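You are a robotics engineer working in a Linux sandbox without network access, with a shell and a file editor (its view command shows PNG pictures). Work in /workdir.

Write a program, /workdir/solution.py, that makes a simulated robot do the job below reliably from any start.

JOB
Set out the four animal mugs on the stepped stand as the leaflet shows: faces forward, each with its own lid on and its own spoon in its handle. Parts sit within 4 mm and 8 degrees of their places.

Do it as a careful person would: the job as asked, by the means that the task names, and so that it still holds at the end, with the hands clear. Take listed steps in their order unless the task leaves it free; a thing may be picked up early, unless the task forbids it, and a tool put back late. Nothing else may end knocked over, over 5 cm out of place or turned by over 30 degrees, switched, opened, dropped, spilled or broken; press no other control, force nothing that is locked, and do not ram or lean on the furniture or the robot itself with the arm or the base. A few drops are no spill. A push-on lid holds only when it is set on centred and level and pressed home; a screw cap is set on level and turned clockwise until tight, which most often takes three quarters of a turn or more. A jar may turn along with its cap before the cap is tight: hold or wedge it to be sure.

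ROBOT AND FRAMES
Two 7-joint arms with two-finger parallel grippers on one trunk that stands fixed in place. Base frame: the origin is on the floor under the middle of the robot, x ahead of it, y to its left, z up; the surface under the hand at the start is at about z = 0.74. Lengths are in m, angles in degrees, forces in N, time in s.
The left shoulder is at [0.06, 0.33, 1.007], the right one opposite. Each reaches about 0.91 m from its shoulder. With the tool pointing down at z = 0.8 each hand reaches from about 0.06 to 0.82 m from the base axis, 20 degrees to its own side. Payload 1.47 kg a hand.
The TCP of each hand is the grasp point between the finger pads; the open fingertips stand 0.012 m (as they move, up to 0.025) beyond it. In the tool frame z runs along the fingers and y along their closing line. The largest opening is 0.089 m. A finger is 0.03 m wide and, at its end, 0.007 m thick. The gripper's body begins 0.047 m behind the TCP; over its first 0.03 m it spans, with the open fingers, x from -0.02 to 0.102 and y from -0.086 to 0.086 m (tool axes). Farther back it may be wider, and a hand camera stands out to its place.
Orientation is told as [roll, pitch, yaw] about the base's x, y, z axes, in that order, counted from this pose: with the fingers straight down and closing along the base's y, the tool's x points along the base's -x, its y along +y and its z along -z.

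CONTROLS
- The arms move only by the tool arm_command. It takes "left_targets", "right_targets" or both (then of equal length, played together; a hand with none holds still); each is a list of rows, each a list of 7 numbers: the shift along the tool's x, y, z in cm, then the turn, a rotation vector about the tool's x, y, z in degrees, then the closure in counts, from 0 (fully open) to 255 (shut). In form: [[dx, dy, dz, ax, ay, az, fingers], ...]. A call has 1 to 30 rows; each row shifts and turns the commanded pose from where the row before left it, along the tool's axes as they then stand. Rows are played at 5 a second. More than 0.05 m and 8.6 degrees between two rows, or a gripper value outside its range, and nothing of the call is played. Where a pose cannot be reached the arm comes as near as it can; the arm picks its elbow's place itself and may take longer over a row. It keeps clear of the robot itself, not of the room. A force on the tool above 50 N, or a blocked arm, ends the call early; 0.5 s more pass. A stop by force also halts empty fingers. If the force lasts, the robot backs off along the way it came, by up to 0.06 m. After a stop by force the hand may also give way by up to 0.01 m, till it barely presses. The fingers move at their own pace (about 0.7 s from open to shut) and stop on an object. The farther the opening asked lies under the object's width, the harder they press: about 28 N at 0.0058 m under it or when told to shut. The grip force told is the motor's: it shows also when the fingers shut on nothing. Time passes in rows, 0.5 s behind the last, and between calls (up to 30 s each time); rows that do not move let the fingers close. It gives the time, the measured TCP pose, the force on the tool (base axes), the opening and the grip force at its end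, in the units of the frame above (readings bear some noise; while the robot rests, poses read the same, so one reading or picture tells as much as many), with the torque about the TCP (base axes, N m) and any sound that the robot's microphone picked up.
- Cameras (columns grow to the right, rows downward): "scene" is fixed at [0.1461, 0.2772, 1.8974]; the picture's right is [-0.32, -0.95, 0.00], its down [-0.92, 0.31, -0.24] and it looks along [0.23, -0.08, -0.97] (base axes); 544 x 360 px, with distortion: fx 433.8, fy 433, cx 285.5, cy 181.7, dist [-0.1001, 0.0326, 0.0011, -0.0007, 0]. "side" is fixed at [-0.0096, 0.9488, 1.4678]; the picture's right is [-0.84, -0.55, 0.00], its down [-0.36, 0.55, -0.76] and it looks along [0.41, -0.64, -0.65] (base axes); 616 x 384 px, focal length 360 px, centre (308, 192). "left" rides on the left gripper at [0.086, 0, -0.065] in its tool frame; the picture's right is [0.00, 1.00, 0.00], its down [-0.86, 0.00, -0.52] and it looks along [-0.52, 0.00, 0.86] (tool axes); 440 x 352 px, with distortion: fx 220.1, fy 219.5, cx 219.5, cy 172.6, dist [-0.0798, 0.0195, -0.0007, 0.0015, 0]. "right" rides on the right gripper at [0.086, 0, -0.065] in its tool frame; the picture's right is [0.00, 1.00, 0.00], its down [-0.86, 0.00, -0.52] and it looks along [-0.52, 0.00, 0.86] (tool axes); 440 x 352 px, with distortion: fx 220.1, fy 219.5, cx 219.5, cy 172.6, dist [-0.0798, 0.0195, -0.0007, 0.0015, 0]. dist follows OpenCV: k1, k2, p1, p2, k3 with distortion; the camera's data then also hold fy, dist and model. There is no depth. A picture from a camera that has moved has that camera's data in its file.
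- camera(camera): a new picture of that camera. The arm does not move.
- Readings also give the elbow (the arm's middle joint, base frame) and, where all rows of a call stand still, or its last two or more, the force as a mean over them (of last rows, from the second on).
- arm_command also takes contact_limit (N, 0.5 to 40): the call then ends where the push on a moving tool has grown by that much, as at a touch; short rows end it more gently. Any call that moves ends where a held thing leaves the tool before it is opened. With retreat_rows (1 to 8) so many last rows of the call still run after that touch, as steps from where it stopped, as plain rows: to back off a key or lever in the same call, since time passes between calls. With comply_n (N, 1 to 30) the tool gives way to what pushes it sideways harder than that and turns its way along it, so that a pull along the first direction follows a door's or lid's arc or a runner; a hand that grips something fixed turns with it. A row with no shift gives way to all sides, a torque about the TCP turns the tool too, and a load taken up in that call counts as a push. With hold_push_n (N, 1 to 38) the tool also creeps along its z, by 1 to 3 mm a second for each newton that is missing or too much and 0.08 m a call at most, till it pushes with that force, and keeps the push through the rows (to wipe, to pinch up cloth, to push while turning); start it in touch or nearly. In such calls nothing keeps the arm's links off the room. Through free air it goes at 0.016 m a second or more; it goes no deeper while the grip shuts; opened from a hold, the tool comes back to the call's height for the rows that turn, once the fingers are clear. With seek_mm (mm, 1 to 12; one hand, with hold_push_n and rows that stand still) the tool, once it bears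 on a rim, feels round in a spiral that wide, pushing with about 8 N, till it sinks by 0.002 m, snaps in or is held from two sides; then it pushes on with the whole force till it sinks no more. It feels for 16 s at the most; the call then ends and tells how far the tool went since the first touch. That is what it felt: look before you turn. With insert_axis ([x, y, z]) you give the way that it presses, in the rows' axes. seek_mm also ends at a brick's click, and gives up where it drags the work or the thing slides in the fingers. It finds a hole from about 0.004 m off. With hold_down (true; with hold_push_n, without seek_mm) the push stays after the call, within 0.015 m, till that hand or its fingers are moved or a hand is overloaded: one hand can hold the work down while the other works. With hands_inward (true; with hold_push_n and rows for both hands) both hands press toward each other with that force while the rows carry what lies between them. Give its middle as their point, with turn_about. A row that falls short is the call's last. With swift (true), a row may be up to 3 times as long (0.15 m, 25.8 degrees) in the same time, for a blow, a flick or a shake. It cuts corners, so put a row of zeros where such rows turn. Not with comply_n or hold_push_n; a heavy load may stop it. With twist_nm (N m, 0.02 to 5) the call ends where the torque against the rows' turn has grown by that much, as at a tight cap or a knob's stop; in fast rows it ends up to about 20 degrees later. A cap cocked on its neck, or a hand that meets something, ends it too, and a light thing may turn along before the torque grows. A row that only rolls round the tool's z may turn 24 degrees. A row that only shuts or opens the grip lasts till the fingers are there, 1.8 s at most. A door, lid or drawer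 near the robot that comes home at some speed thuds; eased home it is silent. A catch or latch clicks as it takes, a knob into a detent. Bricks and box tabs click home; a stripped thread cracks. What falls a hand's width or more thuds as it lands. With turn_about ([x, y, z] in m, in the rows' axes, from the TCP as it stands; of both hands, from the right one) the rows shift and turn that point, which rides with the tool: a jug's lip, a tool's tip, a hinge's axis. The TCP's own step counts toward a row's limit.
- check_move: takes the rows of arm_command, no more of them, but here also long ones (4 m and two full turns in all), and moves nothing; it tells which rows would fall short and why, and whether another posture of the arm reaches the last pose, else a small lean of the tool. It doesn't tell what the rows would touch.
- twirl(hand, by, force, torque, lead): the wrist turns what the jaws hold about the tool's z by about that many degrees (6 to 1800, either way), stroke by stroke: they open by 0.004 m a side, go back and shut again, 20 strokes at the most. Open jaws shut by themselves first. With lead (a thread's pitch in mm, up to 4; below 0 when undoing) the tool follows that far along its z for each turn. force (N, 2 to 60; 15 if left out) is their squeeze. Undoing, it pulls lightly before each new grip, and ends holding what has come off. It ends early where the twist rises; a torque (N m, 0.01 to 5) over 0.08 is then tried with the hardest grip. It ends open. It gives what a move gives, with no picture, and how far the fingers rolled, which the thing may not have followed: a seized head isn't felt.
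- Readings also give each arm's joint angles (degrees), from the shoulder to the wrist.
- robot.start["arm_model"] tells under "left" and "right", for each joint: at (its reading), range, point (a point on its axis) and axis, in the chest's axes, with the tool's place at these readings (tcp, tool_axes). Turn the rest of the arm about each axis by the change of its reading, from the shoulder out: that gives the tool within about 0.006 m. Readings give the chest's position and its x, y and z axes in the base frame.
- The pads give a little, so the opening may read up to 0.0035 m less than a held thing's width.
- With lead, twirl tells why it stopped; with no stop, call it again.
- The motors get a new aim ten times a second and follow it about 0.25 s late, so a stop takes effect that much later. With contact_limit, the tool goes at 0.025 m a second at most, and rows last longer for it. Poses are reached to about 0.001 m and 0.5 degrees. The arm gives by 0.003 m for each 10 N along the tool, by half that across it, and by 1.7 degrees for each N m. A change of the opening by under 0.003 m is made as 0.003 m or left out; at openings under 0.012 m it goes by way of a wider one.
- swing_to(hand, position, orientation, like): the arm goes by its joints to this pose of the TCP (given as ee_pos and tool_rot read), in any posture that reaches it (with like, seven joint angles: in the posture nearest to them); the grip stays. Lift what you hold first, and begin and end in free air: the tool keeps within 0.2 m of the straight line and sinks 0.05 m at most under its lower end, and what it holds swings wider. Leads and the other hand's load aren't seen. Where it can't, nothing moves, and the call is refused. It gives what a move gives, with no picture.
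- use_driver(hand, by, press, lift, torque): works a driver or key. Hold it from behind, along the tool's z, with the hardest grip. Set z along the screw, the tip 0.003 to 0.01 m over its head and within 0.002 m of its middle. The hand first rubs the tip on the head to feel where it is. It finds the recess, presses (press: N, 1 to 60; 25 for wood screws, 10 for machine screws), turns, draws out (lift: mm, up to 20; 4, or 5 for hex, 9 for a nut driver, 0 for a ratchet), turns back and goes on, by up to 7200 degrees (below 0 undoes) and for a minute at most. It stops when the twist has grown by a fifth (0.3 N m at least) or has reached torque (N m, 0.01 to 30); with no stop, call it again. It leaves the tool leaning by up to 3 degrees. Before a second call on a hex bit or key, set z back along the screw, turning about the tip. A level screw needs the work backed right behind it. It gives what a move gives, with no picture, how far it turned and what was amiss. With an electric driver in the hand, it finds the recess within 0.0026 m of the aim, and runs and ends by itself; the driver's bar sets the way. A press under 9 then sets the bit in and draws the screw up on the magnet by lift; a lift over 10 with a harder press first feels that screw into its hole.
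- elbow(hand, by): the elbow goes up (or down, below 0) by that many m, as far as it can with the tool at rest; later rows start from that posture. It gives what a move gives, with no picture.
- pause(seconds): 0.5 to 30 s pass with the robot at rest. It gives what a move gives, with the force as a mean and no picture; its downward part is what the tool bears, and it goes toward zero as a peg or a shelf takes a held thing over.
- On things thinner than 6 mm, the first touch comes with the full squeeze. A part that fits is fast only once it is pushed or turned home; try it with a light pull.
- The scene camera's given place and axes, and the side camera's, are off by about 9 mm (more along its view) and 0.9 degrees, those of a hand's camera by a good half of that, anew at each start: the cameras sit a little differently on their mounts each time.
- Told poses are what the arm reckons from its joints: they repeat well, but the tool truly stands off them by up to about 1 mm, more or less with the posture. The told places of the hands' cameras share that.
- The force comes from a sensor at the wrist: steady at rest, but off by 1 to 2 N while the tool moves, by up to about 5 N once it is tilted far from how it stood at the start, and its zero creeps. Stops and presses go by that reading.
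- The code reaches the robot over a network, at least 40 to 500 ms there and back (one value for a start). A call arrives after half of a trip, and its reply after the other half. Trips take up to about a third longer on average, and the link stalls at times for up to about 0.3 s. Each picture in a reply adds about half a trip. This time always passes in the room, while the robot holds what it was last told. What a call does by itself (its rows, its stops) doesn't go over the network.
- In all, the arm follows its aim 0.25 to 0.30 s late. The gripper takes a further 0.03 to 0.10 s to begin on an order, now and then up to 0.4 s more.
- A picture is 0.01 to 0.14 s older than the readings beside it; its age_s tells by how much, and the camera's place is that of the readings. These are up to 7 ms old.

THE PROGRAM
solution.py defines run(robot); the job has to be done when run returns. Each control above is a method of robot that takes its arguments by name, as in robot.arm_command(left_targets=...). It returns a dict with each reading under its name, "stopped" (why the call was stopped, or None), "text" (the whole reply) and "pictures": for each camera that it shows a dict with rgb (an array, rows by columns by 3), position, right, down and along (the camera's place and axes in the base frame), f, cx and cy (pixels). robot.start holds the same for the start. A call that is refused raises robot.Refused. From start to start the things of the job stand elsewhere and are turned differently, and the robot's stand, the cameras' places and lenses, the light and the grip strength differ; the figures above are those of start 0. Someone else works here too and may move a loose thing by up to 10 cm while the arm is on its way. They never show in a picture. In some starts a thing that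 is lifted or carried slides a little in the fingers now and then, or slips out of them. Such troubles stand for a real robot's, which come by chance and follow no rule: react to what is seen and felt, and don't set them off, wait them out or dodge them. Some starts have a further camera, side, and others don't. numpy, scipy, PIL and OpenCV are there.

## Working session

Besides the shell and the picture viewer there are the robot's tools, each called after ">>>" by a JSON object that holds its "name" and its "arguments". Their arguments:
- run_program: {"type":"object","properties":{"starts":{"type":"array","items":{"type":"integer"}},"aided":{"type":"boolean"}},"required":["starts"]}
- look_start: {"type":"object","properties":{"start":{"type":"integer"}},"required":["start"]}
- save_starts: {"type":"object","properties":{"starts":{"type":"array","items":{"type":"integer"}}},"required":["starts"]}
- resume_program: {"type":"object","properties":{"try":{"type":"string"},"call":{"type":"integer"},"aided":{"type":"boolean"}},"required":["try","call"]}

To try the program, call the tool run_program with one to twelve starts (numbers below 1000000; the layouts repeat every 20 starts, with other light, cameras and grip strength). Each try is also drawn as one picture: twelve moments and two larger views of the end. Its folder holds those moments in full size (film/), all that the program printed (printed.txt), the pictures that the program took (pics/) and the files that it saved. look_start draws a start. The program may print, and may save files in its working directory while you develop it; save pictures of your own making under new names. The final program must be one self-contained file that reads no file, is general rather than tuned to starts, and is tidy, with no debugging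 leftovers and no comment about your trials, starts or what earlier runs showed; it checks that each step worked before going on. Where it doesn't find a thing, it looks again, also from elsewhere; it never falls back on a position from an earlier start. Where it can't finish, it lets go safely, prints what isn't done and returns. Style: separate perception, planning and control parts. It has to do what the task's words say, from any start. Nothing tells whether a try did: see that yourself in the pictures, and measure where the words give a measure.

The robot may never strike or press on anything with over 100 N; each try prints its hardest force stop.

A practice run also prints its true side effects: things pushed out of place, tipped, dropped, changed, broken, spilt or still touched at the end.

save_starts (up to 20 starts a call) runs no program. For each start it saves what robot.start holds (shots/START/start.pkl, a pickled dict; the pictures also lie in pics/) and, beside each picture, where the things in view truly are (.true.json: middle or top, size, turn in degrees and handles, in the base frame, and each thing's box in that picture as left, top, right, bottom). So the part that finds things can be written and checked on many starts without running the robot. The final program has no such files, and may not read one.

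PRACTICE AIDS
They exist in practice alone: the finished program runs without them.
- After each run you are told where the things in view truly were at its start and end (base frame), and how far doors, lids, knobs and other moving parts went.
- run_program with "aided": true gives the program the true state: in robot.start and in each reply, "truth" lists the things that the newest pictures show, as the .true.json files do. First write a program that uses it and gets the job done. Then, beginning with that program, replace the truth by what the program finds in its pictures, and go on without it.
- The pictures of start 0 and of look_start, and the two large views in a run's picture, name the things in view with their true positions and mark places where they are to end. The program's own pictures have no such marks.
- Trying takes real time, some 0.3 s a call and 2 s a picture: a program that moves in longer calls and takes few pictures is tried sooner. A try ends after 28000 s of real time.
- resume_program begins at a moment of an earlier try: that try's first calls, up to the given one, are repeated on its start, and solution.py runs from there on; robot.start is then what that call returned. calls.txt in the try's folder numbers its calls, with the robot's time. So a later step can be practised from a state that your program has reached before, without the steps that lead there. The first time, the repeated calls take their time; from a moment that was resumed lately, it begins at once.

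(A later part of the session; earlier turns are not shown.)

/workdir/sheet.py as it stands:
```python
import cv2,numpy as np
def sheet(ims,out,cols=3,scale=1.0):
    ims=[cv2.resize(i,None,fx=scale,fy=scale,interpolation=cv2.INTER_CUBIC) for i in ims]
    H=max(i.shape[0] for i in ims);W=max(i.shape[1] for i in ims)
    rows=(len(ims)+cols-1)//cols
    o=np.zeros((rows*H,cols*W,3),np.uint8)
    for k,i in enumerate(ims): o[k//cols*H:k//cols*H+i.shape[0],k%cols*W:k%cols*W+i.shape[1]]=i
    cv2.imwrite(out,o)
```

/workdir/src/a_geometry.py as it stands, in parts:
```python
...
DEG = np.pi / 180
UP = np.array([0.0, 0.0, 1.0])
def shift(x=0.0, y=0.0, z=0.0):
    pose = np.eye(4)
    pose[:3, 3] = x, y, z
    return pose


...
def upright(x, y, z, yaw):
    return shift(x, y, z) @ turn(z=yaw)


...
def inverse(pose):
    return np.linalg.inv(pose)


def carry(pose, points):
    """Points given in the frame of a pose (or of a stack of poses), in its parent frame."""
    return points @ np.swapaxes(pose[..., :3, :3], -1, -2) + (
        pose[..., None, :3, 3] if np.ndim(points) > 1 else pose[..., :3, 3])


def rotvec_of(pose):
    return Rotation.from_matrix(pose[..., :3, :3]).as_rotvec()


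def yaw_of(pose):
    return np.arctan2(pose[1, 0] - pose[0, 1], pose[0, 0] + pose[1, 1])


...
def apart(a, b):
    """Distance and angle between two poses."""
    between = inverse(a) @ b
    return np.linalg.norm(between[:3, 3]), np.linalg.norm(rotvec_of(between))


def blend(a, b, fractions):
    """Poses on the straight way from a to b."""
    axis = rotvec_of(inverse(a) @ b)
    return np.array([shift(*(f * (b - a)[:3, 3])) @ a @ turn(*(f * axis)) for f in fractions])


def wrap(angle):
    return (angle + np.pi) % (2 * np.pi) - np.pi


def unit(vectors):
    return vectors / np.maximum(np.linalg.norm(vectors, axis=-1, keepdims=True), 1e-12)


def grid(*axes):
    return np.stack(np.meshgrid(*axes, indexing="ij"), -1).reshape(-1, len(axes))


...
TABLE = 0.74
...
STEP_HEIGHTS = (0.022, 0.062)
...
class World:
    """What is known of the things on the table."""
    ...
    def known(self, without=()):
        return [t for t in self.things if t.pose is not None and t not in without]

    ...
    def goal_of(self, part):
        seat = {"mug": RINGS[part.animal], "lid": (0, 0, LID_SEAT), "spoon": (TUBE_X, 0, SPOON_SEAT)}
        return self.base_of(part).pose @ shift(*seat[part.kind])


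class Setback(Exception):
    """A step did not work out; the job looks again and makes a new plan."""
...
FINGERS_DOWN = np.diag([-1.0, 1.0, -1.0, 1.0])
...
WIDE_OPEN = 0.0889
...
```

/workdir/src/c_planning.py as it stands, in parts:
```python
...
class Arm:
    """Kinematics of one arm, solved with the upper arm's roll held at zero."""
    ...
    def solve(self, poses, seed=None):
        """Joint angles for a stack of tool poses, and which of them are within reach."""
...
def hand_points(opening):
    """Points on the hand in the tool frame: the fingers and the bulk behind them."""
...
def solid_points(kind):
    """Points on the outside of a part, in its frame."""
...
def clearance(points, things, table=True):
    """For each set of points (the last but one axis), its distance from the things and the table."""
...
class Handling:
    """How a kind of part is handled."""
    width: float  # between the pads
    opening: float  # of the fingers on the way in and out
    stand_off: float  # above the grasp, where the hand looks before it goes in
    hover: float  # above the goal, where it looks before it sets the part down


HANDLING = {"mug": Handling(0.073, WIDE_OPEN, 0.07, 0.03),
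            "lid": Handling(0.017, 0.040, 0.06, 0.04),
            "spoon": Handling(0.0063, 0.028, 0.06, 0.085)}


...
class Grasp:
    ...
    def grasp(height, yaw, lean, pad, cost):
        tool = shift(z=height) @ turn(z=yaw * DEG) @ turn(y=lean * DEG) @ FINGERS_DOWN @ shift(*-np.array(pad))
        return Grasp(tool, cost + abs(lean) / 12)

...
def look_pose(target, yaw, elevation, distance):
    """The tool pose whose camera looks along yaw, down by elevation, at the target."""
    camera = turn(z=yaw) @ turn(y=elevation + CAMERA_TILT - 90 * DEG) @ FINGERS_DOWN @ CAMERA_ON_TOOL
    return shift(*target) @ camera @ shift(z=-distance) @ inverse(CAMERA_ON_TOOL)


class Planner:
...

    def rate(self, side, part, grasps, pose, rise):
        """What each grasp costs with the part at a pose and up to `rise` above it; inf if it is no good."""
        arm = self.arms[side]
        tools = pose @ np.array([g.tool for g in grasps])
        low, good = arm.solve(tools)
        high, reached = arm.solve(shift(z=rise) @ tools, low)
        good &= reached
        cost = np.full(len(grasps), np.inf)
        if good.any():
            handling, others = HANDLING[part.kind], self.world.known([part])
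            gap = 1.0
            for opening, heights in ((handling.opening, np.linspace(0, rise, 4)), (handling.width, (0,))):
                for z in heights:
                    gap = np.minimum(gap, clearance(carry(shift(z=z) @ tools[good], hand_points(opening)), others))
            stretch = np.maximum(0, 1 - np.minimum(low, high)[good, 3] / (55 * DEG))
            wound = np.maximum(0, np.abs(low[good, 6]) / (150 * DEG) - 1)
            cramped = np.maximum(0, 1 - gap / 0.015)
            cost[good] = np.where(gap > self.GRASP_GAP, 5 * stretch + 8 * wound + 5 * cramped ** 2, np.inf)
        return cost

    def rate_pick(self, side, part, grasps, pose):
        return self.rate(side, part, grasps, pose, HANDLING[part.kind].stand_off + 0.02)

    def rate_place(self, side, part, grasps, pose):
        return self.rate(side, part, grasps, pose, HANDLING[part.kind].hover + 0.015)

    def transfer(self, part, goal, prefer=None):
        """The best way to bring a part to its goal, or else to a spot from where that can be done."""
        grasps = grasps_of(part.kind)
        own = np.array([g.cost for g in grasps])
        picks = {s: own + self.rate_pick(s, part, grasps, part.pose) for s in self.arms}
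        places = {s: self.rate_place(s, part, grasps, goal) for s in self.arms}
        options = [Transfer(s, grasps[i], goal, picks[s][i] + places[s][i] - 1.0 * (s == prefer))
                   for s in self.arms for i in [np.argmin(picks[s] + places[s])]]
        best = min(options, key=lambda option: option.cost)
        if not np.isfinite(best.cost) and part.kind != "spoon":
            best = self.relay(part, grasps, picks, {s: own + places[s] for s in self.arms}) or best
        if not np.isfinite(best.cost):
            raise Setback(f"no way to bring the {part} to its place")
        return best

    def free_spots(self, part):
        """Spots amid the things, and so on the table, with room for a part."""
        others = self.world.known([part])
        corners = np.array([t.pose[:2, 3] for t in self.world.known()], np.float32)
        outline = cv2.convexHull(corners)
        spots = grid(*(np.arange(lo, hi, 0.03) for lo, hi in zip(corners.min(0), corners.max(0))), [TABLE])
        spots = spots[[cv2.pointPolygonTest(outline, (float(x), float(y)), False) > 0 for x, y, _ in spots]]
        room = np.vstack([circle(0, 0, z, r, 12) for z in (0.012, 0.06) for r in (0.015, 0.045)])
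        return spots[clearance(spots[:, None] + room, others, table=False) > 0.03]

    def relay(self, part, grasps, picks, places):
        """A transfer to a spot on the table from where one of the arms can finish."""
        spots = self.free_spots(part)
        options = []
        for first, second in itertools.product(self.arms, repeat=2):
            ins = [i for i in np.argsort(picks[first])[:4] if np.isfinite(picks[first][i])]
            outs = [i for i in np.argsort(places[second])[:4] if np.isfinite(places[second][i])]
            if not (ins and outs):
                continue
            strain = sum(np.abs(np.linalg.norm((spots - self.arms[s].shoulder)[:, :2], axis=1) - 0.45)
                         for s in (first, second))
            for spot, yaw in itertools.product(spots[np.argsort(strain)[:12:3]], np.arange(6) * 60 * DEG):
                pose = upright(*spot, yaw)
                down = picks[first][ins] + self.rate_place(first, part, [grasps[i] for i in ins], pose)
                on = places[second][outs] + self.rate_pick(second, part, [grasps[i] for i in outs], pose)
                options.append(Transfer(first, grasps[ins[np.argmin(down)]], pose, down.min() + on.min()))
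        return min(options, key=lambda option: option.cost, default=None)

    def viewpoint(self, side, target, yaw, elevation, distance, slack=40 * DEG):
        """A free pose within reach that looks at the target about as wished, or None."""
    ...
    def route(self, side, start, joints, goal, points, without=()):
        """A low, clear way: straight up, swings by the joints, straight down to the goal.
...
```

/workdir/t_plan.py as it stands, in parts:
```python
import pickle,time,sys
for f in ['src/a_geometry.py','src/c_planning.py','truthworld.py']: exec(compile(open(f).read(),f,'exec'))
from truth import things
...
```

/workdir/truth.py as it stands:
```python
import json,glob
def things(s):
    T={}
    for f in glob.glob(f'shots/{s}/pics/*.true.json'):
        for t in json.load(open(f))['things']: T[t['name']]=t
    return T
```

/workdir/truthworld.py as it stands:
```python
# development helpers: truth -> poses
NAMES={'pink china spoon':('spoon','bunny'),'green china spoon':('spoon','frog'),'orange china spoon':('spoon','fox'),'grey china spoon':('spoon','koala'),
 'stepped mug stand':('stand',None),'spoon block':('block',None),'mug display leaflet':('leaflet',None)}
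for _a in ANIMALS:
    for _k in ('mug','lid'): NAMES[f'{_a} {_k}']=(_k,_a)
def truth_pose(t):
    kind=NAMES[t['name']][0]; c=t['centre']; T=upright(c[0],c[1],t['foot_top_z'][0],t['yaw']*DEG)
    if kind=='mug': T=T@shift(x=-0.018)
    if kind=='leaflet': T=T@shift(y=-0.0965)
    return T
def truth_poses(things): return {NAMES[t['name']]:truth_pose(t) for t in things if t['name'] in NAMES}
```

```bash
cd /workdir && python3 - <<'E'
import re
p='src/c_planning.py'; s=open(p).read()
s=s.replace('''    stand_off: float  # above the grasp, where the hand looks before it goes in
    hover: float  # above the goal, where it looks before it sets the part down


HANDLING = {"mug": Handling(0.073, WIDE_OPEN, 0.07, 0.03),
            "lid": Handling(0.017, 0.040, 0.06, 0.04),
            "spoon": Handling(0.0063, 0.028, 0.06, 0.085)}
''','''    draw: float  # straight way up that frees the fingers from it, or it from its holder
    insert: float  # straight way down into its seat
    stand_off: float  # above the grasp, where the hand looks before it goes in
    hover: float  # above the goal, where it looks before it sets the part down


HANDLING = {"mug": Handling(0.073, WIDE_OPEN, 0.04, 0.012, 0.08, 0.03),
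            "lid": Handling(0.017, 0.040, 0.03, 0.014, 0.07, 0.045),
            "spoon": Handling(0.0063, 0.028, 0.038, 0.064, 0.06, 0.085)}
''')
a=s.index('    def rate(self'); b=s.index('    def transfer(')
s=s[:a]+'''    def rate(self, side, part, grasps, pose, rise):
        """What each grasp costs with the part at a pose and up to `rise` above it; inf if it is no good."""
        arm = self.arms[side]
        tools = pose @ np.array([g.tool for g in grasps])
        low, good = arm.solve(tools)
        high, reached = arm.solve(shift(z=rise) @ tools, low)
        good &= reached
        cost = np.full(len(grasps), np.inf)
        if good.any():
            handling, others = HANDLING[part.kind], self.world.known([part])
            gap = 1.0
            for opening, heights in ((handling.opening, np.linspace(0, rise, 3)), (handling.width, (0,))):
                for z in heights:
                    gap = np.minimum(gap, clearance(carry(shift(z=z) @ tools[good], hand_points(opening)), others))
            stretch = np.maximum(0, 1 - np.minimum(low, high)[good, 3] / (62 * DEG))
            wound = np.maximum(0, np.abs(low[good, 6]) / (150 * DEG) - 1)
            cramped = np.maximum(0, 1 - gap / 0.015)
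            cost[good] = np.where(gap > self.GRASP_GAP, 6 * stretch + 15 * wound + 5 * cramped ** 2, np.inf)
        return cost

    def rate_pick(self, side, part, grasps, pose):
        return self.rate(side, part, grasps, pose, self.draw_of(part.kind, pose))

    def rate_place(self, side, part, grasps, pose):
        return self.rate(side, part, grasps, pose, max(HANDLING[part.kind].insert, HANDLING[part.kind].draw))

    @staticmethod
    def draw_of(kind, pose):
        """How far a part is lifted straight up; a spoon sits deeper in a handle than in the block."""
        seated = kind == "spoon" and pose[2, 3] > TABLE + STEP_HEIGHTS[0]
        return HANDLING[kind].insert if seated else HANDLING[kind].draw

    def above(self, side, tool, least, wish):
        """A pose `wish` above the tool's; at the arm's limit, one that is lower or nearer the shoulder."""
        arm = self.arms[side]
        inward = unit((arm.shoulder - tool[:3, 3]) * (1, 1, 0))
        steps = grid(np.linspace(max(wish, least), least, 4), (0, 0.25, 0.5, -0.25))
        poses = np.array([shift(*(z * UP + k * (z - least) * inward)) @ tool for z, k in steps])
        good = arm.solve(poses)[1]
        return poses[np.argmax(good)] if good.any() else poses[-1]

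'''+s[b:]
s=s.replace('''        if not np.isfinite(best.cost) and part.kind != "spoon":''','''        if not np.isfinite(best.cost):''')
s=s.replace('''        """Spots amid the things, and so on the table, with room for a part."""
        others = self.world.known([part])
''','''        """Spots where a part can wait: empty handles for a spoon, else room amid the things on the table."""
        others = self.world.known([part])
        if part.kind == "spoon":
            seats = np.array([self.world.goal_of(p)[:3, 3] for p in self.world.parts if p.kind == "spoon"])
            spoons = [t for t in self.world.known() if t.kind == "spoon"]
            return seats[clearance(seats[:, None] + 0.05 * UP, spoons, table=False) > 0.02]
''')
s=s.replace('''            for spot, yaw in itertools.product(spots[np.argsort(strain)[:12:3]], np.arange(6) * 60 * DEG):''','''            easiest = spots[np.argsort(strain)[:12]]
            for spot, yaw in itertools.product(easiest[::1 + len(easiest) // 5], np.arange(6) * 60 * DEG):''')
open(p,'w').write(s)
E
cat > src/d_control.py <<'E'


# =============================================================================
# Control
# =============================================================================

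class Hand:
    """One arm and its gripper. Rows continue from the commanded pose, so that is tracked."""

    def __init__(self, robot, side):
        self.robot, self.side = robot, side
        self.reply = robot.start
        self.aim = self.pose
        self.counts = 0
        self.parked = False

    def reading(self, name):
        return self.reply[f"{self.side}_{name}"]

    @property
    def pose(self):
        pose = shift(*self.reading("ee_pos"))
        pose[:3, :3] = Rotation.from_euler("xyz", self.reading("tool_rot"), degrees=True).as_matrix()
        return pose @ FINGERS_DOWN

    @property
    def joints(self):
        return np.radians(self.reading("joint angles"))

    @property
    def width(self):
        return self.reading("grip_width")

    @property
    def force(self):
        return np.array(self.reply.get(f"{self.side}_mean force", self.reading("wrist_force")))

    def call(self, control, **arguments):
        try:
            self.reply = getattr(self.robot, control)(**arguments)
        except self.robot.Refused as refusal:
            raise Setback(f"the {self.side} arm refused {control}: {refusal}") from None
        return self.reply["stopped"]

    def settle(self):
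        self.call("pause", seconds=0.5)

    def rows_to(self, goal, stride):
        distance, angle = apart(self.aim, goal)
        count = int(max(distance / stride, angle / (8 * DEG))) + 1
        poses = blend(self.aim, goal, np.linspace(0, 1, count + 1))
        steps = inverse(poses[:-1]) @ poses[1:]
        return np.c_[100 * steps[:, :3, 3], np.degrees(rotvec_of(steps)), np.full(count, self.counts)].tolist()

    def slide(self, goal, stride=0.03, touch=None, rest=True):
        """Moves straight to a pose. With `touch` (N) it ends at a contact; tells whether it met one."""
        rows = self.rows_to(goal, stride) + [[0, 0, 0, 0, 0, 0, self.counts]] * (2 if rest else 0)
        limit = {"contact_limit": touch} if touch else {}
        self.parked = False
        for first in range(0, len(rows), 30):
            stopped = self.call("arm_command", **{f"{self.side}_targets": rows[first:first + 30]}, **limit)
            if stopped:
                self.settle()
                self.aim = self.on_line(goal)
                if touch and "force" in stopped:
                    return True
                raise Setback(f"the {self.side} hand was stopped: {stopped}")
        self.arrive(goal)
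        return False

    def on_line(self, goal):
        """Where the commanded pose lies after a stop: on its line, as far along as the tool got."""
        way = (goal - self.aim)[:3, 3]
        share = np.clip((self.pose - self.aim)[:3, 3] @ way / max(way @ way, 1e-9), 0, 1)
        aim = blend(self.aim, goal, [share])[0]
        distance, angle = apart(aim, self.pose)
        return aim if distance < 0.002 and angle < 1.5 * DEG else self.pose

    def arrive(self, goal):
        self.aim = goal
        distance, angle = apart(goal, self.pose)
        if distance > 0.008 or angle > 4 * DEG:
            self.settle()
            distance, angle = apart(goal, self.pose)
            if distance > 0.005 or angle > 3 * DEG:
                self.aim = self.pose
                raise Setback(f"the {self.side} hand fell short of its pose")

    def swing(self, goal, joints):
        orientation = Rotation.from_matrix((goal @ FINGERS_DOWN)[:3, :3]).as_euler("xyz", degrees=True)
        self.parked = False
        stopped = self.call("swing_to", hand=self.side, position=goal[:3, 3].tolist(),
                            orientation=orientation.tolist(), like=np.degrees(joints).tolist())
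        if stopped:
            self.settle()
            self.aim = self.pose
            raise Setback(f"the {self.side} hand was stopped: {stopped}")
        self.arrive(goal)

    def follow(self, corners):
        """Goes along a planned route and comes to rest."""
        for pose, joints in corners:
            if joints is None:
                self.slide(pose, stride=0.04, rest=False)
            else:
                self.swing(pose, joints)
        self.settle()

    def set_opening(self, opening):
        counts = int(round(255 * (1 - opening / WIDE_OPEN)))
        if counts != self.counts:
            self.counts = counts
            self.call("arm_command", **{f"{self.side}_targets": [[0, 0, 0, 0, 0, 0, counts]]})

    def picture(self):
        return self.robot.camera(camera=self.side)["pictures"][self.side]
E
cat > dev_job1.py <<'E'

import pickle, time, traceback
np.set_printoptions(precision=4,suppress=True,linewidth=200)
class Rec:
    def __init__(s,robot):
        s.robot=robot; s.start=robot.start; s.Refused=robot.Refused; s.log=[]; s.truth={}; s.tag=''; s.last=robot.start; s.n=0; s.note(robot.start)
    def note(s,r):
        for t in r.get('truth',[]) or []: s.truth[t['name']]=t
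    def __getattr__(s,name):
        def f(**k):
            r=getattr(s.robot,name)(**k); s.n+=1; s.note(r)
            if name=='camera':
                pic=dict(r['pictures'][k['camera']]); pic['rgb']=cv2.imencode('.png',pic['rgb'])[1]
                s.log.append(dict(tag=s.tag,side=k['camera'],pic=pic,truth=dict(s.truth),fresh=[t['name'] for t in r.get('truth',[]) or []],call=s.n,read={a:b for a,b in s.last.items() if a not in('pictures','text','truth','arm_model')}))
            else:
                s.last=r
                if r['stopped'] and 'as much as was asked' not in r['stopped']: print('STOP',s.n,s.tag,r['stopped'][:200])
            return r
        return f
PARK={'left':upright(0.30,0.62,1.13,160*DEG)@FINGERS_DOWN,'right':upright(0.33,-0.48,1.13,170*DEG)@FINGERS_DOWN}
SURVEY={'left':[(0.40,0.30,1.18,-45,65),(0.30,0.58,1.18,5,62),(0.55,0.64,1.2,180,85),(0.55,0.40,1.2,180,85),(0.50,0.15,1.2,180,85)],
        'right':[(0.30,-0.08,1.18,0,62),(0.42,0.05,1.18,-90,65),(0.55,-0.22,1.2,180,85),(0.50,0.02,1.2,180,85)]}
class Job:
    def __init__(s,robot):
        s.r=Rec(robot); s.world=World(); s.hands={h:Hand(s.r,h) for h in('left','right')}
        s.arms={h:Arm(robot.start['arm_model'][h],np.array(robot.start['chest position'])) for h in s.hands}
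        s.pl=Planner(s.world,s.arms); s.sync()
    def sync(s):
        P=truth_poses(s.r.truth.values())
        for t in s.world.things: t.pose=P.get((t.kind,t.animal),t.pose)
    def tr(s,part):
        t=[t for n,t in s.r.truth.items() if NAMES.get(n)==(part.kind,part.animal)][0]; return t
    def snap(s,h,tag):
        s.r.tag=tag; h.picture(); s.sync()
    def go(s,h,goal,part=None,grasp=None):
        o=s.hands['left' if h.side=='right' else 'right']
        if not o.parked: s.park(o)
        s.travel(h,goal,part,grasp)
    def travel(s,h,goal,part=None,grasp=None):
        pts=hand_points(h.width)
        if part: pts=np.vstack([pts,carry(inverse(grasp.tool),solid_points(part.kind))])
        h.follow(s.pl.route(h.side,h.aim,h.joints,goal,pts,[part]))
    def park(s,h): s.travel(h,PARK[h.side]); h.parked=True
    def view(s,h,target,yaw,el,d,tag,slack=40):
        p=s.pl.viewpoint(h.side,target,yaw*DEG,el*DEG,d,slack*DEG)
        if p is None: print('no view',tag); return
        try: s.go(h,p); s.snap(h,tag)
        except Setback as e: print('view',tag,e)
    def survey(s):
        for side in('right','left'):
            h=s.hands[side]
            for x,y,z,yaw,el in SURVEY[side]:
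                try: s.go(h,look_pose((x,y,z),yaw*DEG,el*DEG,0)); s.snap(h,'survey')
                except Setback as e: print('survey',side,x,y,e)
            if side=='left': c=s.world.stand.pose[:3,3]+0.04*UP
            else: c=np.mean([p.pose[:3,3] for p in s.world.parts if p.kind=='lid' and p.pose is not None],0)
            for yaw in (90,180,270,0): s.view(h,c,yaw,62,0.28,'calib')
    def show(s,w,h,part,goal=None):
        t=s.tr(part); T=truth_pose(t); rel=inverse(h.pose)@T
        txt=f"  {w} n{s.r.n} t{h.reply['t']} w{h.width} F{h.force} tilt{t['tilt']} inhand{rel[:3,3]*1000}"
        if goal is not None: txt+=f" err{(inverse(goal)@T)[:3,3]*1000} yaw{np.degrees(wrap(yaw_of(T)-yaw_of(goal))):.0f}"
        print(txt)
    def one(s,part):
        H=HANDLING[part.kind]; n=f'{part.animal}_{part.kind}'
        if s.tr(part)['tilt']>15:
            h=s.hands['left' if part.pose[1,3]>-0.1 else 'right']; h.set_opening(WIDE_OPEN)
            for yaw in(90,180,270): s.view(h,np.array(s.tr(part)['centre']),yaw,65,0.22,n+'_fallen')
            print('FALLEN',s.tr(part)); return True
        plan=s.pl.transfer(part,s.world.goal_of(part)); h=s.hands[plan.side]; G=plan.grasp.tool
        print(n,plan.side,np.round(Rotation.from_matrix((G@FINGERS_DOWN)[:3,:3]).as_euler('xyz',degrees=True)),round(plan.cost,1))
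        was=part.pose.copy(); yaw=np.degrees(yaw_of(part.pose))
        if part.kind=='lid':
            h.set_opening(WIDE_OPEN)
            for a in(90,270): s.view(h,part.pose[:3,3]+0.02*UP,yaw+a,42,0.15,n+'_study',30)
        if part.kind=='spoon' and part.animal=='frog':
            h.set_opening(WIDE_OPEN)
            s.view(h,s.world.block.pose[:3,3]+0.07*UP,yaw+90,50,0.2,n+'_study',30)
        h.set_opening(H.opening); draw=s.pl.draw_of(part.kind,part.pose)
        s.go(h,s.pl.above(h.side,was@G,draw,H.stand_off)); s.snap(h,n+'_pre')
        if apart(was,part.pose)[0]>0.003: print('MOVED before',part.pose[:3,3]-was[:3,3],np.degrees(yaw_of(part.pose))-yaw); return False
        h.slide(shift(z=draw)@was@G,rest=False)
        hit=h.slide(was@G,touch=5); s.snap(h,n+'_at')
        if hit or apart(was,part.pose)[0]>0.003:
            print('MOVED during',hit,part.pose[:3,3]-was[:3,3],np.degrees(yaw_of(part.pose))-yaw); h.slide(shift(z=draw)@h.aim); s.snap(h,n+'_moved'); return False
        h.set_opening(0); s.show('shut',h,part)
        try:
            h.slide(shift(z=draw)@h.aim,stride=0.015); s.snap(h,n+'_lift'); s.show('lift',h,part)
            goal=plan.goal
            s.go(h,s.pl.above(h.side,goal@G,H.insert,H.hover),part,plan.grasp); s.snap(h,n+'_hover'); s.show('hover',h,part,goal)
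            if abs(h.width-H.width)>0.004: raise Setback('gone')
            def corr():
                if part.kind=='spoon' : return goal@G
                return goal@inverse(part.pose)@h.aim if s.tr(part)['tilt']<2 else goal@G
            seat=corr()
            h.slide(shift(z=H.insert)@seat); s.snap(h,n+'_over'); s.show('over',h,part,goal)
            for k in range(3):
                hit=h.slide(shift(z=-0.018 if part.kind=='spoon' else -0.008)@seat,stride=0.003,touch=2.5)
                high=h.pose[2,3]-seat[2,3]
                s.snap(h,n+'_down'); s.show(f'down {hit} {high*1000:.1f}',h,part,goal)
                if high<0.02: break
                h.slide(shift(z=0.004)@h.aim); seat=shift(*((goal-part.pose)[:2,3]))@shift(*(h.aim-seat)[:2,3])@seat
                h.slide(shift(z=H.insert)@seat)
        except Setback as e:
            print('SETBACK',e); s.snap(h,n+'_lost'); s.show('lost',h,part)
            if h.width>H.width-0.004: print('still held?')
            h.set_opening(H.opening); return False
        h.set_opening(H.opening); s.show('open',h,part,goal)
        h.slide(shift(z=H.draw)@h.aim,rest=False); h.slide(s.pl.above(h.side,h.aim,0,H.stand_off-H.draw)); s.snap(h,n+'_after'); s.show('after',h,part,goal)
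        return apart(s.world.goal_of(part),part.pose)[0]<0.02
def run(robot):
    j=Job(robot)
    try:
        j.survey()
        for part in j.world.parts:
            for k in range(4):
                try:
                    if j.one(part): break
                except Setback as e: print('SETBACK2',part,e)
        h=j.hands['left']; h.set_opening(WIDE_OPEN); yaw=np.degrees(yaw_of(j.world.stand.pose))
        for a in(90,270): j.view(h,j.world.stand.pose[:3,3]+0.1*UP,yaw+a,55,0.28,'final')
        j.park(h)
    except Exception: traceback.print_exc(); print(traceback.format_exc())
    pickle.dump((robot.start,j.r.log),open('log.pkl','wb'))
E
cat src/a_geometry.py src/c_planning.py src/d_control.py truthworld.py dev_job1.py > solution.py && python3 -c "import solution" && OMP_NUM_THREADS=1 python3 t_plan.py 10 2>&1 | tail -3
```

```text
10 7s from:l180/24(2.0,2h0.94) bunm:l180/0(0.0,2h0.89) koam:l130/0(0.9,3h0.97) foxm:l130/0(0.9,3h0.97) frol:l180/0(0.0,2h0.96) bunl:l0/0(1.2,3h1.02) koal:r180/0(0.0,3h0.96) foxl:l180/0(0.0,3h1.04) fros:r0/6(5.5,3h1.03) buns:l0/-30(4.9,3h1.02) koas:l0/-18(2.8,3h0.99) foxs:r0/12(5.3,3h1.09)
```

>>> {"name": "run_program", "arguments": {"starts": [0], "aided": true}}

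```text
start 0: the program ran to its end; ended at 487 s after 398 calls; force stops 0; side effects: none; picture: runs/009_start0/film.png
truly, at the start (base frame, m): stepped mug stand middle [0.39, 0.209, 0.773], turned -89.0 degrees; bunny mug middle [0.286, 0.487, 0.776], turned -118.0 degrees; bunny lid middle [0.303, -0.253, 0.762], turned 124.0 degrees; pink china spoon middle [0.489, -0.064, 0.803], turned -90.0 degrees; frog mug middle [0.587, 0.589, 0.776], turned 134.0 degrees; frog lid middle [0.262, -0.033, 0.758], turned -83.0 degrees; green china spoon middle [0.489, -0.168, 0.803], turned -90.0 degrees; fox mug middle [0.445, 0.481, 0.776], turned -123.0 degrees; fox lid middle [0.387, -0.134, 0.758], turned -82.0 degrees; orange china spoon middle [0.489, -0.116, 0.803], turned -90.0 degrees; koala mug middle [0.333, 0.696, 0.776], turned -18.0 degrees; koala lid middle [0.655, -0.025, 0.758], turned -176.0 degrees; grey china spoon middle [0.489, -0.012, 0.803], turned -90.0 degrees; spoon block middle [0.49, -0.09, 0.758], turned -90.0 degrees; mug display leaflet middle [0.734, 0.259, 0.873], turned -84.0 degrees
truly, at the end (base frame, m): stepped mug stand middle [0.39, 0.209, 0.773], turned -89.0 degrees; bunny mug middle [0.449, 0.287, 0.838], turned -89.0 degrees; bunny lid middle [0.448, 0.305, 0.889], turned -89.0 degrees; pink china spoon middle [0.449, 0.241, 0.877], turned -89.0 degrees; frog mug middle [0.452, 0.132, 0.838], turned -90.0 degrees; frog lid middle [0.452, 0.15, 0.885], turned -91.0 degrees; green china spoon middle [0.451, 0.085, 0.877], turned -90.0 degrees; fox mug middle [0.334, 0.286, 0.8], turned -89.0 degrees; fox lid middle [0.333, 0.304, 0.847], turned -89.0 degrees; orange china spoon middle [0.334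, 0.24, 0.839], turned -89.0 degrees; koala mug middle [0.337, 0.13, 0.8], turned -89.0 degrees; koala lid middle [0.336, 0.149, 0.847], turned -90.0 degrees; grey china spoon middle [0.337, 0.083, 0.839], turned -89.0 degrees; red glass pane middle [0.355, -0.645, 0.794], turned -90.0 degrees; teal glass pane middle [0.455, -0.645, 0.794], turned -90.0 degrees; red glass pane middle [0.355, -0.725, 0.794], turned -90.0 degrees
] err[ 1. -1.  8.] yaw0
bunny_spoon left [0. 0. 0.] 0.8
  shut n325 t392.1 w0.0066 F[0.09 0.88 0.89] tilt0 inhand[  0.0007  -0.5871 107.1991]
  lift n327 t393.6 w0.0066 F[-0.15  1.1   0.96] tilt0 inhand[  0.8998   0.1016 107.8   ]
  hover n332 t400.6 w0.0063 F[-0.05  0.9   0.94] tilt1 inhand[  0.7015   0.0927 104.1   ] err[ 0.0104  0.197  89.    ] yaw0
  over n334 t401.9 w0.0063 F[0.   0.84 0.63] tilt1 inhand[  0.3125  -0.6142 103.7012] err[-0.007  -0.8028 68.    ] yaw0
  down True 4.1 n337 t408.5 w0.0063 F[-0.23  0.75  1.56] tilt1 inhand[  0.6999   0.1922 103.7998] err[0.0104 0.197  8.    ] yaw0
  open n338 t409.6 w0.028 F[-0.03  0.75  1.03] tilt0 inhand[  0.7156  -0.8079 103.7016] err[-0.007  -0.8028  8.    ] yaw0
  after n341 t411.8 w0.028 F[-0.37  0.85  1.25] tilt0 inhand[  0.222   -1.1104 164.0022] err[-0.007  -0.8028  8.    ] yaw0
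koala_spoon left [  0.   0. 180.] 1.1
  shut n349 t423.2 w0.0066 F[0.25 0.75 0.92] tilt0 inhand[  0.0874   1.155  108.1946]
  lift n351 t424.8 w0.0063 F[-0.2   0.71  1.13] tilt1 inhand[  0.2665   0.2162 105.2002]
  hover n356 t429.2 w0.0063 F[-0.01  0.78  0.99] tilt1 inhand[ -0.2062   0.4801 105.5993] err[ 0.0104  0.197  88.    ] yaw0
  over n358 t430.5 w0.0063 F[0.14 0.58 0.64] tilt1 inhand[  0.5699   0.8929 105.7978] err[-0.007  -0.8028 66.    ] yaw0
  down True 6.0 n361 t436.7 w0.0063 F[-0.09  0.96  2.16] tilt1 inhand[ -0.6237   0.5676 105.7004] err[0.0104 0.197  8.    ] yaw0
  open n362 t437.9 w0.028 F[-0.08  0.78  1.32] tilt0 inhand[  0.4549   1.5903 105.5968] err[ 0.9928 -0.8203  8.    ] yaw0
  after n365 t440.1 w0.028 F[-0.32  0.79  1.32] tilt0 inhand[  1.9653   1.424  165.3946] err[ 0.9928 -0.8203  8.    ] yaw0
fox_spoon left [0. 0. 0.] 0.8
  shut n372 t450.9 w0.0066 F[0.21 0.61 1.2 ] tilt0 inhand[  0.1878  -0.1878 107.5997]
  lift n374 t452.5 w0.0066 F[-0.11  0.77  1.11] tilt0 inhand[  0.0868  -0.0903 108.    ]
  hover n379 t458.7 w0.0063 F[0.15 0.74 1.06] tilt1 inhand[  0.3982  -0.5964 107.5995] err[-0.007  -0.8028 85.    ] yaw0
  over n381 t460.0 w0.0063 F[0.21 0.63 0.73] tilt1 inhand[ -0.0015  -0.6034 107.7002] err[-0.007  -0.8028 64.    ] yaw0
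  down True 8.4 n384 t466.1 w0.0063 F[-0.03  0.79  1.52] tilt1 inhand[  0.1939  -0.3    108.0998] err[0.0104 0.197  8.    ] yaw0
  open n385 t467.2 w0.028 F[-0.06  0.78  1.17] tilt0 inhand[  0.2096  -1.1998 108.0998] err[-0.007  -0.8028  8.    ] yaw0
  after n388 t469.4 w0.028 F[-0.13  0.79  1.52] tilt0 inhand[  0.6159  -1.5878 167.9967] err[-0.007  -0.8028  8.    ] yaw0
```

```bash
cd /workdir && cut -c1-170 runs/009_start0/printed.txt | head -90
```

```text
frog_mug left [  0.   0. 180.] 0.0
  shut n65 t91.8 w0.0728 F[-0.27  0.03  0.63] tilt0 inhand[ 0.5922 -0.1855 60.401 ]
  lift n67 t93.4 w0.0728 F[-0.12  0.08 -1.48] tilt0 inhand[ 0.5147 -0.5362 60.8022]
  hover n71 t100.1 w0.0728 F[-0.08  0.35 -1.63] tilt0 inhand[ 0.7888  0.4438 60.404 ] err[ 1.0555 -0.6847 30.    ] yaw1
  over n73 t101.4 w0.0728 F[ 0.15  0.27 -1.87] tilt0 inhand[ 0.688   0.3173 61.2028] err[ 0.0703  0.6467 11.    ] yaw0
  down True 1.2 n76 t104.4 w0.0728 F[-0.2   0.53 -1.42] tilt0 inhand[ 0.6887  0.1173 61.2028] err[0.0703 0.6467 0.    ] yaw0
  open n77 t105.5 w0.0889 F[-0.15  0.5   0.14] tilt0 inhand[ 0.6867 -0.1969 61.3028] err[0.0731 0.9609 0.    ] yaw-1
  after n80 t107.9 w0.0889 F[-0.61  0.28  0.86] tilt0 inhand[  0.5096  -0.5965 141.1026] err[0.0731 0.9609 0.    ] yaw-1
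bunny_mug left [   0.    0. -170.] 0.2
  shut n87 t117.5 w0.0745 F[0.03 0.32 0.42] tilt0 inhand[ 0.0862 -0.187  60.7998]
  lift n89 t119.1 w0.0745 F[-0.19  0.02 -1.43] tilt0 inhand[-0.3529 -0.5701 60.4991]
  hover n94 t124.5 w0.0745 F[ 0.06  0.12 -1.62] tilt0 inhand[-0.0785 -0.673  60.4001] err[ 0.0416  0.3523 30.    ] yaw0
  over n96 t125.8 w0.0745 F[ 0.16  0.33 -1.7 ] tilt0 inhand[ 0.4461  0.3243 60.3009] err[ 0.0241 -0.6475 12.    ] yaw0
  down True 0.7 n99 t129.0 w0.0745 F[-0.12  0.14 -1.68] tilt0 inhand[ 0.7286 -0.11   60.7029] err[1.0414 0.3348 0.    ] yaw0
  open n100 t130.1 w0.0889 F[ 0.01  0.16 -0.16] tilt0 inhand[-0.2729 -0.2009 60.8994] err[0.0416 0.3523 0.    ] yaw0
  after n103 t132.5 w0.0889 F[-0.32  0.48  0.49] tilt0 inhand[ -0.6115  -0.4162 140.5987] err[0.0416 0.3523 0.    ] yaw0
koala_mug left [  0.   0. 130.] 0.9
MOVED during True [-0.0286 -0.0668  0.    ] -4.0
koala_mug left [  0.   0. 130.] 0.9
  shut n119 t151.5 w0.0728 F[-0.03  0.07  0.51] tilt0 inhand[-0.0164  0.0176 60.2001]
  lift n121 t153.2 w0.0728 F[ 0.04  0.2  -1.86] tilt0 inhand[-0.4545  0.7153 59.8981]
  hover n127 t161.1 w0.0728 F[-0.1   0.14 -1.91] tilt0 inhand[-0.6355  0.3049 60.4018] err[-0.9543 -0.3531 30.    ] yaw0
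  over n129 t162.5 w0.0728 F[ 0.17  0.14 -2.08] tilt0 inhand[-0.5216 -0.0167 60.601 ] err[ 0.063   0.6293 12.    ] yaw0
  down True 2.6 n132 t165.3 w0.0728 F[-0.07  0.28 -1.88] tilt0 inhand[-0.2738  0.4614 60.6006] err[0.063  0.6293 2.    ] yaw0
  open n133 t166.5 w0.0886 F[ 0.01  0.3  -0.39] tilt0 inhand[-0.339   0.5371 60.7007] err[0.063  0.6293 2.    ] yaw0
  after n136 t168.9 w0.0886 F[-0.12  0.41  0.44] tilt0 inhand[ -0.2107   0.396  140.1006] err[0.063  0.6293 2.    ] yaw0
fox_mug left [   0.  -12. -140.] 2.4
  shut n145 t181.2 w0.0745 F[0.58 0.3  0.23] tilt0 inhand[12.4383 -0.106  59.0031]
  lift n147 t182.8 w0.0745 F[-0.03  0.29 -1.52] tilt0 inhand[11.918  -0.461  58.7041]
  hover n152 t189.2 w0.0745 F[-0.27  0.34 -1.85] tilt0 inhand[11.9086  0.2212 59.0123] err[ 0.0168 -0.6649 30.    ] yaw0
  over n154 t190.6 w0.0745 F[-0.18  0.44 -2.28] tilt0 inhand[12.407  -0.3736 59.5201] err[ 0.0342  0.3349 12.    ] yaw0
  down True 2.6 n157 t193.4 w0.0745 F[-0.15  0.39 -1.78] tilt0 inhand[12.2473 -0.0812 59.3496] err[0.0342 0.3349 2.    ] yaw0
  open n158 t194.5 w0.0889 F[-0.15  0.51 -0.12] tilt0 inhand[11.4648 -0.6623 59.6143] err[-0.9656  0.3524  2.    ] yaw0
  after n161 t196.9 w0.0889 F[-0.67  0.37  0.33] tilt0 inhand[ 27.5124  -0.7704 138.4996] err[-0.9656  0.3524  2.    ] yaw0
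frog_lid left [  0.   0. 180.] 0.0
  shut n176 t215.4 w0.0175 F[0.34 0.49 0.84] tilt0 inhand[ 0.559   0.5353 47.0984]
  lift n178 t217.0 w0.0175 F[ 0.23  0.59 -0.51] tilt0 inhand[ 0.0122 -0.0174 46.9001]
  hover n182 t221.1 w0.0175 F[ 0.13  0.18 -0.3 ] tilt0 inhand[ 0.4162  0.0173 47.9009] err[ 0.  0. 44.] yaw1
  over n184 t222.4 w0.0175 F[ 0.56  0.26 -0.53] tilt0 inhand[ 0.3305 -0.3078 47.2014] err[ 0.  0. 15.] yaw0
  down True 0.3 n187 t225.5 w0.0175 F[0.11 0.22 0.53] tilt0 inhand[ 0.2411  0.4762 47.3004] err[0. 0. 1.] yaw0
  open n188 t226.7 w0.0395 F[0.08 0.35 0.52] tilt0 inhand[ 0.2396  0.3762 47.3005] err[0. 0. 1.] yaw0
  after n191 t229.1 w0.0395 F[-0.13  0.33  0.62] tilt0 inhand[  0.1858  -0.1047 117.3017] err[0. 0. 1.] yaw0
bunny_lid left [0. 0. 0.] 0.0
view bunny_lid_study the left arm refused swing_to: it found no way there; nothing moved
  shut n203 t245.0 w0.0175 F[0.17 0.52 0.86] tilt0 inhand[-0.1117  0.3857 46.9988]
  lift n205 t246.6 w0.0175 F[-0.04  0.47  0.06] tilt0 inhand[-0.4203  0.3015 47.2014]
  hover n210 t252.6 w0.0171 F[ 0.26  0.41 -0.19] tilt0 inhand[ 0.0968  0.1106 52.1003] err[ 0.0027  0.3141 40.    ] yaw-7
  over n212 t253.9 w0.0171 F[ 0.42  0.26 -0.6 ] tilt0 inhand[-0.2116 -0.0202 53.    ] err[-0.0147 -0.6857 13.    ] yaw0
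  down True 1.5 n215 t256.9 w0.0171 F[0.32 0.37 0.83] tilt0 inhand[-0.2571 -0.3375 52.5   ] err[-0.0147 -0.6857  1.    ] yaw0
  open n216 t258.1 w0.0403 F[0.17 0.45 0.87] tilt0 inhand[-0.2559 -0.3384 52.4   ] err[-0.0147 -0.6857  1.    ] yaw0
  after n219 t260.5 w0.0403 F[-0.18  0.67  0.95] tilt0 inhand[ -0.1431  -0.6373 122.3991] err[-0.0147 -0.6857  1.    ] yaw0
koala_lid right [0. 0. 0.] 0.0
  shut n237 t286.1 w0.0175 F[ 0.62  0.1  -0.01] tilt0 inhand[ 0.0095 -0.4059 47.0001]
  lift n239 t287.8 w0.0175 F[ 0.48  0.08 -0.97] tilt0 inhand[ 0.1753  0.1066 47.1998]
  hover n244 t295.2 w0.0175 F[ 0.37  0.02 -0.97] tilt0 inhand[ 0.116   0.1855 47.2   ] err[ 0.0027  0.3141 45.    ] yaw1
  over n246 t296.8 w0.0175 F[ 0.45 -0.07 -1.24] tilt0 inhand[ 0.1986  0.4836 47.4992] err[ 0.0027  0.3141 14.    ] yaw0
  down True 1.2 n249 t299.9 w0.0175 F[0.62 0.   0.03] tilt0 inhand[-0.6989 -0.3024 47.2   ] err[-0.0147 -0.6857  1.    ] yaw0
  open n250 t301.0 w0.0395 F[ 0.51 -0.01 -0.11] tilt0 inhand[-0.6989 -0.2201 47.2005] err[-0.0147 -0.6857  1.    ] yaw0
  after n253 t303.4 w0.0395 F[ 0.49 -0.06 -0.01] tilt0 inhand[ -0.6025  -0.5014 116.9991] err[-0.0147 -0.6857  1.    ] yaw0
fox_lid left [  0.   0. 180.] 0.0
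  shut n273 t330.3 w0.0175 F[-0.08  0.64  1.02] tilt0 inhand[-0.0909  0.243  47.1007]
  lift n275 t331.9 w0.0175 F[-0.19  0.73  0.18] tilt0 inhand[-0.0914  0.3252 47.2002]
  hover n280 t338.0 w0.0175 F[-0.15  0.74  0.11] tilt1 inhand[-0.9706 -0.1112 49.2969] err[-0.9971  0.3316 43.    ] yaw-2
  over n282 t339.3 w0.0175 F[ 0.28  0.65 -0.35] tilt1 inhand[-0.9171  0.3841 49.2001] err[-0.0147 -0.6857 14.    ] yaw0
  down True 0.8 n285 t342.4 w0.0175 F[-0.16  0.82  0.1 ] tilt0 inhand[-0.8058  0.106  48.7999] err[-0.0147 -0.6857  1.    ] yaw0
  open n286 t343.6 w0.0403 F[-0.17  0.78  0.78] tilt0 inhand[-0.8114  0.2907 48.9   ] err[-0.0147 -0.6857  1.    ] yaw0
  after n289 t346.0 w0.0403 F[-0.25  0.67  1.16] tilt0 inhand[ -1.1217   0.0441 118.4985] err[-0.0147 -0.6857  1.    ] yaw0
frog_spoon left [0. 0. 0.] 0.8
  shut n301 t364.0 w0.0066 F[0.09 0.72 0.86] tilt0 inhand[ -0.1     -0.4759 107.699 ]
  lift n303 t365.6 w0.0066 F[-0.13  0.94  0.72] tilt0 inhand[ -0.3876  -0.2876 107.4991]
  hover n308 t371.8 w0.0063 F[-0.04  0.9   0.65] tilt1 inhand[ -0.0122  -0.5244 107.6027] err[ 1. -1. 85.] yaw0
  over n310 t373.1 w0.0063 F[0.21 0.69 0.4 ] tilt1 inhand[ -0.0113   0.1887 108.1   ] err[ 1.  0. 63.] yaw0
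  down True 8.0 n313 t379.2 w0.0063 F[-0.23  0.89  2.53] tilt1 inhand[  0.   -0.6 107.7] err[1. 0. 8.] yaw0
  open n314 t380.4 w0.028 F[-0.1   0.82  1.18] tilt0 inhand[ -0.2  -1.2 107.2] err[ 1. -1.  8.] yaw0
  after n317 t382.6 w0.028 F[-0.19  1.03  1.07] tilt0 inhand[ -0.108   -1.1    167.3004] err[ 1. -1.  8.] yaw0
bunny_spoon left [0. 0. 0.] 0.8
  shut n325 t392.1 w0.0066 F[0.09 0.88 0.89] tilt0 inhand[  0.0007  -0.5871 107.1991]
  lift n327 t393.6 w0.0066 F[-0.15  1.1   0.96] tilt0 inhand[  0.8998   0.1016 107.8   ]
  hover n332 t400.6 w0.0063 F[-0.05  0.9   0.94] tilt1 inhand[  0.7015   0.0927 104.1   ] err[ 0.0104  0.197  89.    ] yaw0
  over n334 t401.9 w0.0063 F[0.   0.84 0.63] tilt1 inhand[  0.3125  -0.6142 103.7012] err[-0.007  -0.8028 68.    ] yaw0
  down True 4.1 n337 t408.5 w0.0063 F[-0.23  0.75  1.56] tilt1 inhand[  0.6999   0.1922 103.7998] err[0.0104 0.197  8.    ] yaw0
  open n338 t409.6 w0.028 F[-0.03  0.75  1.03] tilt0 inhand[  0.7156  -0.8079 103.7016] err[-0.007  -0.8028  8.    ] yaw0
  after n341 t411.8 w0.028 F[-0.37  0.85  1.25] tilt0 inhand[  0.222   -1.1104 164.0022] err[-0.007  -0.8028  8.    ] yaw0
koala_spoon left [  0.   0. 180.] 1.1
  shut n349 t423.2 w0.0066 F[0.25 0.75 0.92] tilt0 inhand[  0.0874   1.155  108.1946]
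  lift n351 t424.8 w0.0063 F[-0.2   0.71  1.13] tilt1 inhand[  0.2665   0.2162 105.2002]
  hover n356 t429.2 w0.0063 F[-0.01  0.78  0.99] tilt1 inhand[ -0.2062   0.4801 105.5993] err[ 0.0104  0.197  88.    ] yaw0
  over n358 t430.5 w0.0063 F[0.14 0.58 0.64] tilt1 inhand[  0.5699   0.8929 105.7978] err[-0.007  -0.8028 66.    ] yaw0
  down True 6.0 n361 t436.7 w0.0063 F[-0.09  0.96  2.16] tilt1 inhand[ -0.6237   0.5676 105.7004] err[0.0104 0.197  8.    ] yaw0
  open n362 t437.9 w0.028 F[-0.08  0.78  1.32] tilt0 inhand[  0.4549   1.5903 105.5968] err[ 0.9928 -0.8203  8.    ] yaw0
```

View /workdir/runs/009_start0/film.png

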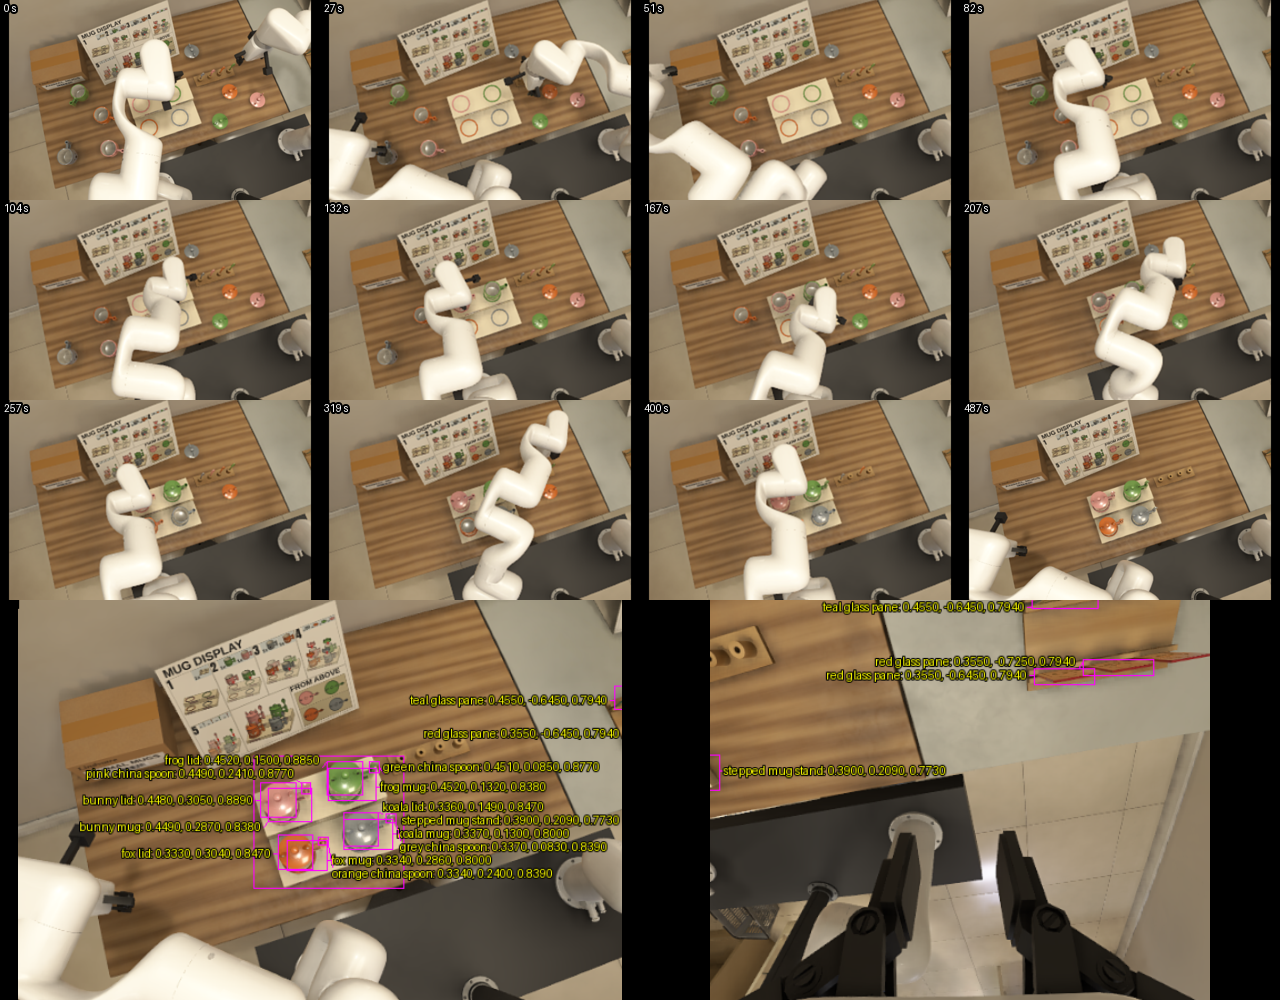

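```bash
cd /workdir && cat > logs.py <<'E'
import pickle,glob,cv2,numpy as np
from sheet import sheet
def load(run):
    d=glob.glob(f'runs/{run:03d}_*')[0]; S,L=pickle.load(open(d+'/log.pkl','rb'))
    for e in L: e['pic']['rgb']=cv2.imdecode(e['pic']['rgb'],1)
    return S,L
def label(im,t):
    im=np.ascontiguousarray(im); cv2.putText(im,t,(4,16),0,0.5,(0,0,0),3); cv2.putText(im,t,(4,16),0,0.5,(0,255,255),1); return im
if __name__=='__main__':
    import sys,re
    ims=[]
    for r in sys.argv[1].split(','):
        S,L=load(int(r))
        ims+=[label(e['pic']['rgb'][:,:,::-1],f"{r}:{i} {e['side'][0]} {e['tag']}") for i,e in enumerate(L) if re.search(sys.argv[2],e['tag'])]
    sheet(ims,sys.argv[5] if len(sys.argv)>5 else 'v/a.png',int(sys.argv[3]),float(sys.argv[4])); print(len(ims))
E
python3 logs.py 9 'survey|calib|final' 5 0.85 v/a.png; python3 logs.py 9 '(frog|bunny|koala)_spoon_(study|pre|lift|hover|over|after)' 4 1.0 v/b.png
```

```text
19
16
```

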